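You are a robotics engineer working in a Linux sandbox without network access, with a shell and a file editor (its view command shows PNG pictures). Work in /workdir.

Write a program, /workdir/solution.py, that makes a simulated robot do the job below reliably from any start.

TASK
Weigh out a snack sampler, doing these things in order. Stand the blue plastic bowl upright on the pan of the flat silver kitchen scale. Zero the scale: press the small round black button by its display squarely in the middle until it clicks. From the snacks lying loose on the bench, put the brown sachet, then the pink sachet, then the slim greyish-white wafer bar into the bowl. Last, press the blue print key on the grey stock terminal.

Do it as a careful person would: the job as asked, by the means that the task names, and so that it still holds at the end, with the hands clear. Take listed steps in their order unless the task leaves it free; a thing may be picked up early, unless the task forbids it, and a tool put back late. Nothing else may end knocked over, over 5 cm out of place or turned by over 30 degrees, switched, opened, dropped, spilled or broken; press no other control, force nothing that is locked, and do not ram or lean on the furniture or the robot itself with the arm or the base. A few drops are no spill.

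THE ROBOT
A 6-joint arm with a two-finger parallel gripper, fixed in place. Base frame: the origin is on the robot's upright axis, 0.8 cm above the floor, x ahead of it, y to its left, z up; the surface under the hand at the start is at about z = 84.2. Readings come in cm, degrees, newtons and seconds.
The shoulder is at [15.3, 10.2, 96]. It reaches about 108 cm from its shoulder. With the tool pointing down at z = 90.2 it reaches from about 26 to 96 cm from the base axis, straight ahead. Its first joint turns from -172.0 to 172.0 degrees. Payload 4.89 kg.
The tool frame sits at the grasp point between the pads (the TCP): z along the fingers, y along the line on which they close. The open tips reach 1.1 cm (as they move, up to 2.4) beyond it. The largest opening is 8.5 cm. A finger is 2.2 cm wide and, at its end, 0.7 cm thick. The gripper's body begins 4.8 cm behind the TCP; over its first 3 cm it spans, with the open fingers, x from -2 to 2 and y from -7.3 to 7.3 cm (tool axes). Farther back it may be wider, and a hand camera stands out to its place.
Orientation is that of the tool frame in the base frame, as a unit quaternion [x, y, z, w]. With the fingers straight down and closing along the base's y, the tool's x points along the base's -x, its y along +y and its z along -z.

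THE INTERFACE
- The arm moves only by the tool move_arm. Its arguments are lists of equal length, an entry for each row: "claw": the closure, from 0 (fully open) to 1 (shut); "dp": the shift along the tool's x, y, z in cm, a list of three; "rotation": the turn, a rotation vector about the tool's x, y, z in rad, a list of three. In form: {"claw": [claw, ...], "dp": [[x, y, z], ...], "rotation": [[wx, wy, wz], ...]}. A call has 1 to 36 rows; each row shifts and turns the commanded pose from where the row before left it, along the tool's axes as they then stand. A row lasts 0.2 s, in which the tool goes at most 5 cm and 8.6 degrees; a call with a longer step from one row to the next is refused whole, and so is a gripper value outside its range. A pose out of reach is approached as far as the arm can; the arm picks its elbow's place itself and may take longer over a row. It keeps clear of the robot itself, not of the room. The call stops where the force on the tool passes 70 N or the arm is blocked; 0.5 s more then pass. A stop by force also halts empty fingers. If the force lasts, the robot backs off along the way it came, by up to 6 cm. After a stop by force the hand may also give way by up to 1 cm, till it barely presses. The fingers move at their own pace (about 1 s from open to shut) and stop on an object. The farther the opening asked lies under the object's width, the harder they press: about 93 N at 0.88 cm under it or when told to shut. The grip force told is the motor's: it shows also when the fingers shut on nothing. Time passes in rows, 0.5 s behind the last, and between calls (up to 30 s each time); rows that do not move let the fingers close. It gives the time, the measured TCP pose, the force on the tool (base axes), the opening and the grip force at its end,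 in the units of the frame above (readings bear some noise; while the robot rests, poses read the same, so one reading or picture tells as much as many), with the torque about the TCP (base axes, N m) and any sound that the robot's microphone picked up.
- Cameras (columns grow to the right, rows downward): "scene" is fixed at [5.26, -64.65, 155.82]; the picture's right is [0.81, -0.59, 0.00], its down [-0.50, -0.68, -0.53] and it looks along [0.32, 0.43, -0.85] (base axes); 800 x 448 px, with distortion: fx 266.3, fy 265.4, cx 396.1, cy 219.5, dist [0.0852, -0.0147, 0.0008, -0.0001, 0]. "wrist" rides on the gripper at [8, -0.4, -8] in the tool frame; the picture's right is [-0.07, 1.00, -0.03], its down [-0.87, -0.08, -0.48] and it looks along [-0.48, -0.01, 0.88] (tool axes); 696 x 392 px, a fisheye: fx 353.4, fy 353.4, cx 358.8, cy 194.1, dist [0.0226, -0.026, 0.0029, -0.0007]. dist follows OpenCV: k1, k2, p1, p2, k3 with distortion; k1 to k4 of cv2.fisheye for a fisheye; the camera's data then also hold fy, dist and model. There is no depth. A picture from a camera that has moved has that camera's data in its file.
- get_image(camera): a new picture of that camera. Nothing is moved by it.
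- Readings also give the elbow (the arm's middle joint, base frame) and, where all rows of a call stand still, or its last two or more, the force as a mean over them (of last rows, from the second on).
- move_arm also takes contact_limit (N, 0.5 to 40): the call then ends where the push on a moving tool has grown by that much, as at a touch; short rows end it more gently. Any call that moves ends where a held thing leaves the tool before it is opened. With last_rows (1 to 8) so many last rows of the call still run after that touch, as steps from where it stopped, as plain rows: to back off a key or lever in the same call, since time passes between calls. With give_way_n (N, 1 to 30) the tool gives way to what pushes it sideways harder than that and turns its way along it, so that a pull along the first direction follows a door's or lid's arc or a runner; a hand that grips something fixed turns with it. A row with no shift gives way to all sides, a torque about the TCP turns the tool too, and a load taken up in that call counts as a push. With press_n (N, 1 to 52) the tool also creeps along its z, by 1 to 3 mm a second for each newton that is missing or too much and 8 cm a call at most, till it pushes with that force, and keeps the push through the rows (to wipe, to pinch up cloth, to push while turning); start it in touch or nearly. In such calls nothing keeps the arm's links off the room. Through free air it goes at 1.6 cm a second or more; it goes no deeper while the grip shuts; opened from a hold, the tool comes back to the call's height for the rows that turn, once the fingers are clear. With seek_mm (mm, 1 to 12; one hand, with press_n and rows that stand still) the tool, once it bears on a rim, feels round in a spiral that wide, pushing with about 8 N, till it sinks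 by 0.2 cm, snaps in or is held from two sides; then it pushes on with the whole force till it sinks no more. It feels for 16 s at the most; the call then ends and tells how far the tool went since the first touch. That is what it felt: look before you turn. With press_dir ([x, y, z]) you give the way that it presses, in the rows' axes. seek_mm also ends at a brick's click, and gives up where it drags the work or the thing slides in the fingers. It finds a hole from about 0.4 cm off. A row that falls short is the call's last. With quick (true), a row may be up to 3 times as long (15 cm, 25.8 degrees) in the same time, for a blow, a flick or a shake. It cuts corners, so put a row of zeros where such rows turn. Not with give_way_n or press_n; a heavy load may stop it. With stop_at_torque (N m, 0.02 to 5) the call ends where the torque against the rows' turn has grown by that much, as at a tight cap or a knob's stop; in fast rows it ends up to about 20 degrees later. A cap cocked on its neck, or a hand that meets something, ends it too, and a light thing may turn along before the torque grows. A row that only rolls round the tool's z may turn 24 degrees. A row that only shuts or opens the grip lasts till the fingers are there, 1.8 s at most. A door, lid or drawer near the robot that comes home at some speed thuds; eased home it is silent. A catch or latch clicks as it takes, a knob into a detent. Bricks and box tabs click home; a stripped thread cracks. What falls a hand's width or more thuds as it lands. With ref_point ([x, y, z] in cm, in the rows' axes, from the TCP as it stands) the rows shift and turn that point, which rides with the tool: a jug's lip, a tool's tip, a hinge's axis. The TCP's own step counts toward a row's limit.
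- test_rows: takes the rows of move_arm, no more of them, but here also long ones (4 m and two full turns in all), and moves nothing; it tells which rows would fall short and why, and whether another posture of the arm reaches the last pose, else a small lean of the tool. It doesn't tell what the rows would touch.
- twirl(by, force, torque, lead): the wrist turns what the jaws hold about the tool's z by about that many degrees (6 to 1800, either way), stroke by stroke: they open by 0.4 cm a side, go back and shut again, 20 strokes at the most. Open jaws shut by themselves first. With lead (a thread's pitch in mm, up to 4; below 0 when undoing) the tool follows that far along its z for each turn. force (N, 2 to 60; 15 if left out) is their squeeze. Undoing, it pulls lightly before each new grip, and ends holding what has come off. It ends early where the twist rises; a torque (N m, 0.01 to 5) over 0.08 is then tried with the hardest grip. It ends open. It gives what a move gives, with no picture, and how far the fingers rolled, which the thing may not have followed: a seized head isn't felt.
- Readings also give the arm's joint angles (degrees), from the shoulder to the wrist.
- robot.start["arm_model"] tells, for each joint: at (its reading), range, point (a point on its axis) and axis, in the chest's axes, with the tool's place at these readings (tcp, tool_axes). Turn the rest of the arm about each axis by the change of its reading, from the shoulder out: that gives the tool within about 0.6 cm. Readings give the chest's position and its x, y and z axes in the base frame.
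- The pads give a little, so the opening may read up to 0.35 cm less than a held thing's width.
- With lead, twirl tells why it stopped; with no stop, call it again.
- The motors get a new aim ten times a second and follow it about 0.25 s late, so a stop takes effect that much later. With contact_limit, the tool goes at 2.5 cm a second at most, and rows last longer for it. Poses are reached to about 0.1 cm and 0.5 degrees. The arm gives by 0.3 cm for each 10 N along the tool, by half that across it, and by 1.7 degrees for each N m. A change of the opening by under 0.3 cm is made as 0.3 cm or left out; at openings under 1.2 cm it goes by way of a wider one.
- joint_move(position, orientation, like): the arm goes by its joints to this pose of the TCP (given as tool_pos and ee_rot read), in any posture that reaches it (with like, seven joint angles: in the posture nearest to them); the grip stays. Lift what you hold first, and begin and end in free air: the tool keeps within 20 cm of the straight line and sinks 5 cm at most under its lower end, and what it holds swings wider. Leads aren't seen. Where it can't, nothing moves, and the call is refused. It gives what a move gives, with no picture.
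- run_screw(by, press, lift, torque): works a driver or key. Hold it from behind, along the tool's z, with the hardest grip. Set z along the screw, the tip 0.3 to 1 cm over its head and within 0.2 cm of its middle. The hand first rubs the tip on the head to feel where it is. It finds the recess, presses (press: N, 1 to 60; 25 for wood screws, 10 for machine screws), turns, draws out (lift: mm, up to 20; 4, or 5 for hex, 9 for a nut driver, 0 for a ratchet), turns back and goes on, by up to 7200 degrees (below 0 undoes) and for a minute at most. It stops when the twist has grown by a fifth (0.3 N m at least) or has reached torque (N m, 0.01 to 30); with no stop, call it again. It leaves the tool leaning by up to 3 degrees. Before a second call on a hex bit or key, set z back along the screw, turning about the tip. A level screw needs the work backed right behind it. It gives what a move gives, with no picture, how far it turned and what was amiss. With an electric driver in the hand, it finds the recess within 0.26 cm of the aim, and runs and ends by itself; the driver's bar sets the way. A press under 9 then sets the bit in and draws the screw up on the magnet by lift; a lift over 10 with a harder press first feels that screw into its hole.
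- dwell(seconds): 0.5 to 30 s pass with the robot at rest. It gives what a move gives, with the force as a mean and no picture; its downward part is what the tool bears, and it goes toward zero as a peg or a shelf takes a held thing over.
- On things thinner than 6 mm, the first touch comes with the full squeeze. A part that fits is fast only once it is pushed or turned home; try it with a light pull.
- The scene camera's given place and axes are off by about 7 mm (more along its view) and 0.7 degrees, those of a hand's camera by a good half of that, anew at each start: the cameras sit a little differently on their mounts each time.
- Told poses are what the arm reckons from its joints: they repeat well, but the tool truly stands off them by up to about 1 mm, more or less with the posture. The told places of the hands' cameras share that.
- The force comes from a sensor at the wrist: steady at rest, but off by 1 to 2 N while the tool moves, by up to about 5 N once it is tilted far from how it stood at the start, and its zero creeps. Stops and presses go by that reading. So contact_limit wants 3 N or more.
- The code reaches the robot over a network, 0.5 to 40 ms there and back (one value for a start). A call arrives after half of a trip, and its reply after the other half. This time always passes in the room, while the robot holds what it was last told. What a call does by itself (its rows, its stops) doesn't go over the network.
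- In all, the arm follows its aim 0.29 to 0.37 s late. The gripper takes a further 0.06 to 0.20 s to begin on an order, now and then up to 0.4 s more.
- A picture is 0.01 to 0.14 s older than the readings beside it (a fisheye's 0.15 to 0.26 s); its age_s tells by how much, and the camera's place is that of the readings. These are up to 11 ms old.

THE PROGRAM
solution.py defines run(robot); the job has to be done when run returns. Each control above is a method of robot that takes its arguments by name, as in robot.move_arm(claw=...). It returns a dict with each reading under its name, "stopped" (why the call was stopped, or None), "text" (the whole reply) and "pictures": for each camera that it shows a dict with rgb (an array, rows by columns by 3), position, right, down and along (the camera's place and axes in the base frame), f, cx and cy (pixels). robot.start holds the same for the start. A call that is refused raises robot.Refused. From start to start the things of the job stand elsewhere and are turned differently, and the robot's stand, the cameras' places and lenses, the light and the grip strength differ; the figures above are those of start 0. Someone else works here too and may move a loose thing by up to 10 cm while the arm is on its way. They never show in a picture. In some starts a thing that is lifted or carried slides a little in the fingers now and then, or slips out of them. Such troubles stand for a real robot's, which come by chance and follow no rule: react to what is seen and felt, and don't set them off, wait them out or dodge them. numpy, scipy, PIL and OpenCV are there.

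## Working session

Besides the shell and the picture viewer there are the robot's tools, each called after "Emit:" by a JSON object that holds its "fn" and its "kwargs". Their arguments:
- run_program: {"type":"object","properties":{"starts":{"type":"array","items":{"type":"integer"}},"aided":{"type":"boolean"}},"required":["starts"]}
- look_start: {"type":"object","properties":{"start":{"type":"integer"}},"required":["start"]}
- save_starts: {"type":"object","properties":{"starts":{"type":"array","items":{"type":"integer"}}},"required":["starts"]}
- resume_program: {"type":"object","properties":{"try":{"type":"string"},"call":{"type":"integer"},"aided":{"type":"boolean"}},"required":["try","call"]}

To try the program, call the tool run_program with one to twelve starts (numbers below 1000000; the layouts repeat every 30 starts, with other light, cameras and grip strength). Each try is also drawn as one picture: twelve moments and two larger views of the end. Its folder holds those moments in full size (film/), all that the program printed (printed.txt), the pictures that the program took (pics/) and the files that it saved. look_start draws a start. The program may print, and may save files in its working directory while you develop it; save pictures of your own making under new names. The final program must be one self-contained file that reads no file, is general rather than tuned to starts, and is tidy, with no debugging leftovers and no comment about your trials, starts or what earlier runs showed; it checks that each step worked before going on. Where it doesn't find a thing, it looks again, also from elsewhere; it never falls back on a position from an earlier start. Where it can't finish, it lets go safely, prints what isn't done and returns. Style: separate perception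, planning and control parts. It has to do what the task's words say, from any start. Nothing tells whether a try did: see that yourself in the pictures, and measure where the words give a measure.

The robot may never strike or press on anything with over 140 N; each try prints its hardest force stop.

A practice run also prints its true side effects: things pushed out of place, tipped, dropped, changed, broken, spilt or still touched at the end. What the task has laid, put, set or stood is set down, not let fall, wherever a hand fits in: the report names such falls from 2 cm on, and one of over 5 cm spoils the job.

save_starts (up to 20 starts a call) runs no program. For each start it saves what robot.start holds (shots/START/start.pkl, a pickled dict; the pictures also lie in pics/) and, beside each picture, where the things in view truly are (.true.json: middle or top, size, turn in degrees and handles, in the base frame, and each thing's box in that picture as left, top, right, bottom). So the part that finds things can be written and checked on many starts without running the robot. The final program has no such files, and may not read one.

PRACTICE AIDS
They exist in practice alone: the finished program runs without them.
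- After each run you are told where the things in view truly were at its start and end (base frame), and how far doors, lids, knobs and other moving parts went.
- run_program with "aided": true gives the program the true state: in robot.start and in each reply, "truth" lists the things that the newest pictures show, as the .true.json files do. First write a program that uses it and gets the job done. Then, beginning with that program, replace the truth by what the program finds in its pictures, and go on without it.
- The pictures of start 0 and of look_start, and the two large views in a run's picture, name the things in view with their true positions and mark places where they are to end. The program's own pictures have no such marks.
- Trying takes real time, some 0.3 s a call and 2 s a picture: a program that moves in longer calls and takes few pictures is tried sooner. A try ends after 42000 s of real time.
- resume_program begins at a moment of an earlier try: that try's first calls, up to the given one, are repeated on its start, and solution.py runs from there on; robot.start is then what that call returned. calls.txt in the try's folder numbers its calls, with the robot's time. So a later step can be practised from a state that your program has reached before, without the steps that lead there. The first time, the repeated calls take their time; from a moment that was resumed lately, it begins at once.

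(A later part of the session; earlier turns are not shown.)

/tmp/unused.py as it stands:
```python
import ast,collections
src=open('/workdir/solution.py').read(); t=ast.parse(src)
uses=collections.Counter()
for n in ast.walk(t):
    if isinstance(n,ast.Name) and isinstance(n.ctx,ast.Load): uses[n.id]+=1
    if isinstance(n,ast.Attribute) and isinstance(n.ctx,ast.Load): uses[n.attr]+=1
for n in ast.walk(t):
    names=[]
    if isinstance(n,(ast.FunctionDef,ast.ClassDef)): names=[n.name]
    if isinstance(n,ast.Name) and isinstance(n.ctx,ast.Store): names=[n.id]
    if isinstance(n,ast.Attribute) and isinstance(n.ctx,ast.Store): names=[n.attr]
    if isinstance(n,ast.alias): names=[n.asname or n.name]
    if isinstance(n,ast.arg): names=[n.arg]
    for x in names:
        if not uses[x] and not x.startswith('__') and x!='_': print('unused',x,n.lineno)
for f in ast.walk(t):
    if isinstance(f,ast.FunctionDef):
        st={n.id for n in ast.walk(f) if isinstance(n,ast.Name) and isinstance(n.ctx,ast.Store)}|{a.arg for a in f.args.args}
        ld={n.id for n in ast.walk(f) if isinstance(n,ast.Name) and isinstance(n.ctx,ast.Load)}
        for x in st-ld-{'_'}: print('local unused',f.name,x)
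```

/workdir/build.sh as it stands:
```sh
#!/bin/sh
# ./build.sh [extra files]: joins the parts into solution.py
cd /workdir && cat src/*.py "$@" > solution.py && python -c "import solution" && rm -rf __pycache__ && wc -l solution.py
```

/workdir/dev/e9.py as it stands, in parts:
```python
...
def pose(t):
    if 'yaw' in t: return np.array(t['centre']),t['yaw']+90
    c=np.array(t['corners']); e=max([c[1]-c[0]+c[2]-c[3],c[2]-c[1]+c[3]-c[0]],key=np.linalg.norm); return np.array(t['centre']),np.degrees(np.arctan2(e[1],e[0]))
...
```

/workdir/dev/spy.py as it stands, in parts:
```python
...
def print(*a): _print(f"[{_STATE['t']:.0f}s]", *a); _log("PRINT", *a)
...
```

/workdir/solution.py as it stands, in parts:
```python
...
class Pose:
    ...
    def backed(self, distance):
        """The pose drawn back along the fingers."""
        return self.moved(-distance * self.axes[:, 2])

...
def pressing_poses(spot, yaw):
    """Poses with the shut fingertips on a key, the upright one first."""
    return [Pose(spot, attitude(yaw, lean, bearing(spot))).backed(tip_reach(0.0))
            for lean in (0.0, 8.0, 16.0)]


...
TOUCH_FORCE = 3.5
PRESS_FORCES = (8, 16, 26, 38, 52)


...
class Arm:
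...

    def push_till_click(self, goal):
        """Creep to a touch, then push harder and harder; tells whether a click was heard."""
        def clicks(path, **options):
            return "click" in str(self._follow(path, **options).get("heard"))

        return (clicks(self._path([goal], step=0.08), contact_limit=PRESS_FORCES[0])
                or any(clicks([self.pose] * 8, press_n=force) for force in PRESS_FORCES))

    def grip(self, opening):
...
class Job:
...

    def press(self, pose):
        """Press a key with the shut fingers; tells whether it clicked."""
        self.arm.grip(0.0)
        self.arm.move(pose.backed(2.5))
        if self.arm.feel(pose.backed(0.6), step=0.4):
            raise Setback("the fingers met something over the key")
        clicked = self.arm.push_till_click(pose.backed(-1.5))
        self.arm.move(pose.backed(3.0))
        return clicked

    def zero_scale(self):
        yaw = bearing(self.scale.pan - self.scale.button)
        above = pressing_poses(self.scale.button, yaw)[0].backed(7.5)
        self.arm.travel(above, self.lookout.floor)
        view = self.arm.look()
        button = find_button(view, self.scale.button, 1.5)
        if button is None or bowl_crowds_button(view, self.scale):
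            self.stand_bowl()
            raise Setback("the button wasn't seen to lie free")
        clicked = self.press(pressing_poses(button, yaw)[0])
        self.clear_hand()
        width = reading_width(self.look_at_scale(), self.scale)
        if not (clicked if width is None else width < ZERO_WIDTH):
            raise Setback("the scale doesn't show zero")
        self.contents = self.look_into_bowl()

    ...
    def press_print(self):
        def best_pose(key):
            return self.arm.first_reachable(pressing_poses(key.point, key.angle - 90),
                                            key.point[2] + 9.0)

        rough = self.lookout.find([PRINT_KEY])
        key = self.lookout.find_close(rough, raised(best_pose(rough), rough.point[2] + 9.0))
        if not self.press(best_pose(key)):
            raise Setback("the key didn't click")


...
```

```bash
cd /workdir && ./build.sh && md5sum solution.py && python - <<'E'
import glob,collections,os
C=collections.Counter()
for d in sorted(glob.glob('runs/*')):
    try: p=open(d+'/printed.txt').read()
    except: continue
    if 'All steps are done' not in p: continue
    L=[l.split() for l in open(d+'/calls.txt')]
    k=max(i for i,l in enumerate(L) if l[3]=='get_image')
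    mv=[(float(L[i][1])-float(L[i-1][1])) for i in range(k+1,len(L)) if L[i][3]=='move_arm']
    C[len(mv), d[5:8]>='049']+=1
    if d[5:8]>='039': print(d,[round(x,1) for x in mv])
print(C)
E
grep -l "show zero" runs/*/printed.txt; grep -l "didn't click" runs/*/printed.txt
```

```text
1438 solution.py
ff3a811c87ead85fc463c0e8c2428f97  solution.py
runs/039_start192 [2.0, 1.0, 1.6, 2.0, 0.9, 1.9, 1.8]
runs/039_start196 [1.8, 1.0, 1.7, 2.0, 0.8, 1.0, 1.9]
runs/039_start198 [2.0, 0.8, 1.6, 2.0, 0.8, 1.0, 2.0]
runs/039_start199 [2.0, 1.0, 1.6, 2.1, 0.8, 1.0, 2.0]
runs/039_start201 [2.0, 1.3, 1.6, 2.0, 0.9, 1.0, 2.1]
runs/039_start202 [2.0, 1.0, 1.6, 2.0, 0.8, 1.0, 2.0]
runs/039_start204 [2.1, 0.8, 1.6, 2.0, 0.9, 1.0, 2.1]
runs/039_start206 [2.1, 1.1, 1.7, 2.0, 1.0, 1.1, 2.1]
runs/039_start208 [2.0, 1.0, 1.6, 2.0, 0.8, 1.0, 2.0]
runs/039_start210 [2.1, 0.9, 2.0, 2.1, 0.9, 1.1, 1.9]
runs/039_start211 [2.1, 1.1, 1.6, 2.1, 0.8, 1.0, 2.1]
runs/044_start171 [1.0]
runs/044_start183 [1.0]
runs/044_start184 [1.0]
runs/044_start185 [0.9]
runs/044_start193 [0.9]
runs/044_start194 [1.0]
runs/044_start195 [0.9]
runs/044_start197 [0.9]
runs/044_start198 [0.8]
runs/044_start205 [0.9]
runs/047_start171 [0.9]
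runs/047_start183 [0.9]
runs/047_start184 [0.9]
runs/047_start185 [1.0]
runs/047_start193 [0.8]
runs/047_start194 [1.0]
runs/047_start195 [0.9]
runs/047_start197 [0.8]
runs/047_start198 [0.8]
runs/047_start205 [0.9]
runs/049_start212 [1.8, 0.9, 1.7, 3.8, 0.9, 1.1, 2.0]
runs/049_start214 [2.1, 0.9, 1.7, 4.1, 0.8, 1.1, 2.1]
runs/049_start215 [1.8, 0.9, 1.6, 3.8, 0.9, 1.0, 2.1]
runs/049_start216 [2.0, 1.0, 1.6, 4.0, 0.8, 1.0, 2.1]
runs/049_start217 [1.9, 1.0, 1.8, 3.9, 0.8, 1.0, 2.1]
runs/049_start218 [2.1, 0.8, 1.7, 4.1, 0.8, 1.1, 2.0]
runs/049_start219 [1.8, 1.1, 1.7, 4.0, 1.0, 1.0, 2.1]
runs/049_start220 [1.8, 1.1, 1.6, 4.1, 0.8, 1.9, 2.1]
runs/049_start221 [1.8, 0.9, 1.7, 4.1, 1.0, 1.1, 2.1]
runs/049_start222 [2.0, 1.0, 1.7, 3.8, 0.8, 1.2, 2.0]
runs/049_start223 [2.1, 1.3, 1.7, 4.1, 0.9, 1.1, 2.2]
runs/049_start224 [2.1, 0.8, 1.6, 4.2, 0.8, 1.0, 2.0]
runs/050_start214 [2.1, 0.9, 1.7, 3.9, 0.9, 1.1, 2.0]
runs/050_start222 [2.0, 1.0, 1.7, 3.9, 0.8, 1.0, 2.1]
runs/051_start225 [2.1, 0.9, 1.6, 3.8, 1.0, 1.1, 2.0]
runs/051_start226 [2.1, 1.0, 1.7, 4.2, 0.9, 1.1, 2.0]
runs/051_start227 [2.0, 0.9, 1.6, 4.1, 0.8, 1.0, 2.3]
runs/051_start228 [3.0, 0.9, 1.6, 4.2, 0.8, 1.1, 1.9]
runs/051_start229 [2.0, 1.1, 1.9, 4.0, 0.9, 1.1, 2.1]
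runs/051_start230 [2.1, 1.0, 1.7, 4.0, 0.9, 1.1, 2.0]
runs/051_start231 [1.9, 1.0, 1.9, 4.1, 0.9, 1.1, 2.0]
runs/051_start232 [2.1, 1.0, 1.8, 4.1, 0.9, 1.1, 2.1]
runs/051_start233 [2.1, 0.9, 1.7, 4.1, 0.9, 1.1, 2.1]
runs/051_start234 [2.1, 0.9, 1.7, 3.9, 0.9, 1.1, 2.1]
runs/051_start235 [2.0, 0.8, 1.7, 4.0, 0.9, 1.0, 2.1]
runs/051_start236 [2.1, 1.0, 1.7, 4.0, 0.9, 1.1, 2.1]
Counter({(7, False): 116, (7, True): 26, (1, False): 20, (8, False): 13})
```

```bash
cd /workdir && grep -n "PRESS_FORCES\|push_till_click\|self.press(\|def press(" src/*.py && python - <<'E'
import glob
def sub(a,b):
    hits=[f for f in glob.glob('src/*.py') if a in open(f).read()]
    assert len(hits)==1,(a,hits)
    s=open(hits[0]).read(); assert s.count(a)==1
    open(hits[0],'w').write(s.replace(a,b))
sub("PRESS_FORCES = (8, 16, 26, 38, 52)\n","BUTTON_FORCE = 8\nKEY_FORCE = 16\nHARDER_FORCES = (16, 26, 38, 52)\n")
sub('''    def push_till_click(self, goal):
        """Creep to a touch, then push harder and harder; tells whether a click was heard."""
''','''    def push_till_click(self, goal, force):
        """Creep on up to this force, then push harder if need be; tells whether it clicked."""
''')
sub('''contact_limit=PRESS_FORCES[0])
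                or any(clicks([self.pose] * 8, press_n=force) for force in PRESS_FORCES))
''','''contact_limit=force)
                or any(clicks([self.pose] * 8, press_n=harder)
                       for harder in HARDER_FORCES if harder > force))
''')
sub("    def press(self, pose):\n","    def press(self, pose, force):\n")
sub("push_till_click(pose.backed(-1.5))","push_till_click(pose.backed(-1.5), force)")
sub("self.press(pressing_poses(button, yaw)[0])","self.press(pressing_poses(button, yaw)[0], BUTTON_FORCE)")
sub("self.press(best_pose(key))","self.press(best_pose(key), KEY_FORCE)")
E
./build.sh && md5sum solution.py && diff runs/051_start225/solution.py solution.py; python /tmp/unused.py; awk 'length>100' solution.py | wc -l
```

```text
src/g_control.py:7:PRESS_FORCES = (8, 16, 26, 38, 52)
src/g_control.py:76:    def push_till_click(self, goal):
src/g_control.py:81:        return (clicks(self._path([goal], step=0.08), contact_limit=PRESS_FORCES[0])
src/g_control.py:82:                or any(clicks([self.pose] * 8, press_n=force) for force in PRESS_FORCES))
src/h_job.py:300:    def press(self, pose):
src/h_job.py:306:        clicked = self.arm.push_till_click(pose.backed(-1.5))
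src/h_job.py:319:        clicked = self.press(pressing_poses(button, yaw)[0])
src/h_job.py:444:        if not self.press(best_pose(key)):
1441 solution.py
42e1624ce58115587952b5383d3691d9  solution.py
877c877,879
< PRESS_FORCES = (8, 16, 26, 38, 52)
---
> BUTTON_FORCE = 8
> KEY_FORCE = 16
> HARDER_FORCES = (16, 26, 38, 52)
946,947c948,949
<     def push_till_click(self, goal):
<         """Creep to a touch, then push harder and harder; tells whether a click was heard."""
---
>     def push_till_click(self, goal, force):
>         """Creep on up to this force, then push harder if need be; tells whether it clicked."""
951,952c953,955
<         return (clicks(self._path([goal], step=0.08), contact_limit=PRESS_FORCES[0])
<                 or any(clicks([self.pose] * 8, press_n=force) for force in PRESS_FORCES))
---
>         return (clicks(self._path([goal], step=0.08), contact_limit=force)
>                 or any(clicks([self.pose] * 8, press_n=harder)
>                        for harder in HARDER_FORCES if harder > force))
1284c1287
<     def press(self, pose):
---
>     def press(self, pose, force):
1290c1293
<         clicked = self.arm.push_till_click(pose.backed(-1.5))
---
>         clicked = self.arm.push_till_click(pose.backed(-1.5), force)
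1303c1306
<         clicked = self.press(pressing_poses(button, yaw)[0])
---
>         clicked = self.press(pressing_poses(button, yaw)[0], BUTTON_FORCE)
1428c1431
<         if not self.press(best_pose(key)):
---
>         if not self.press(best_pose(key), KEY_FORCE):
unused run 1435
0
```

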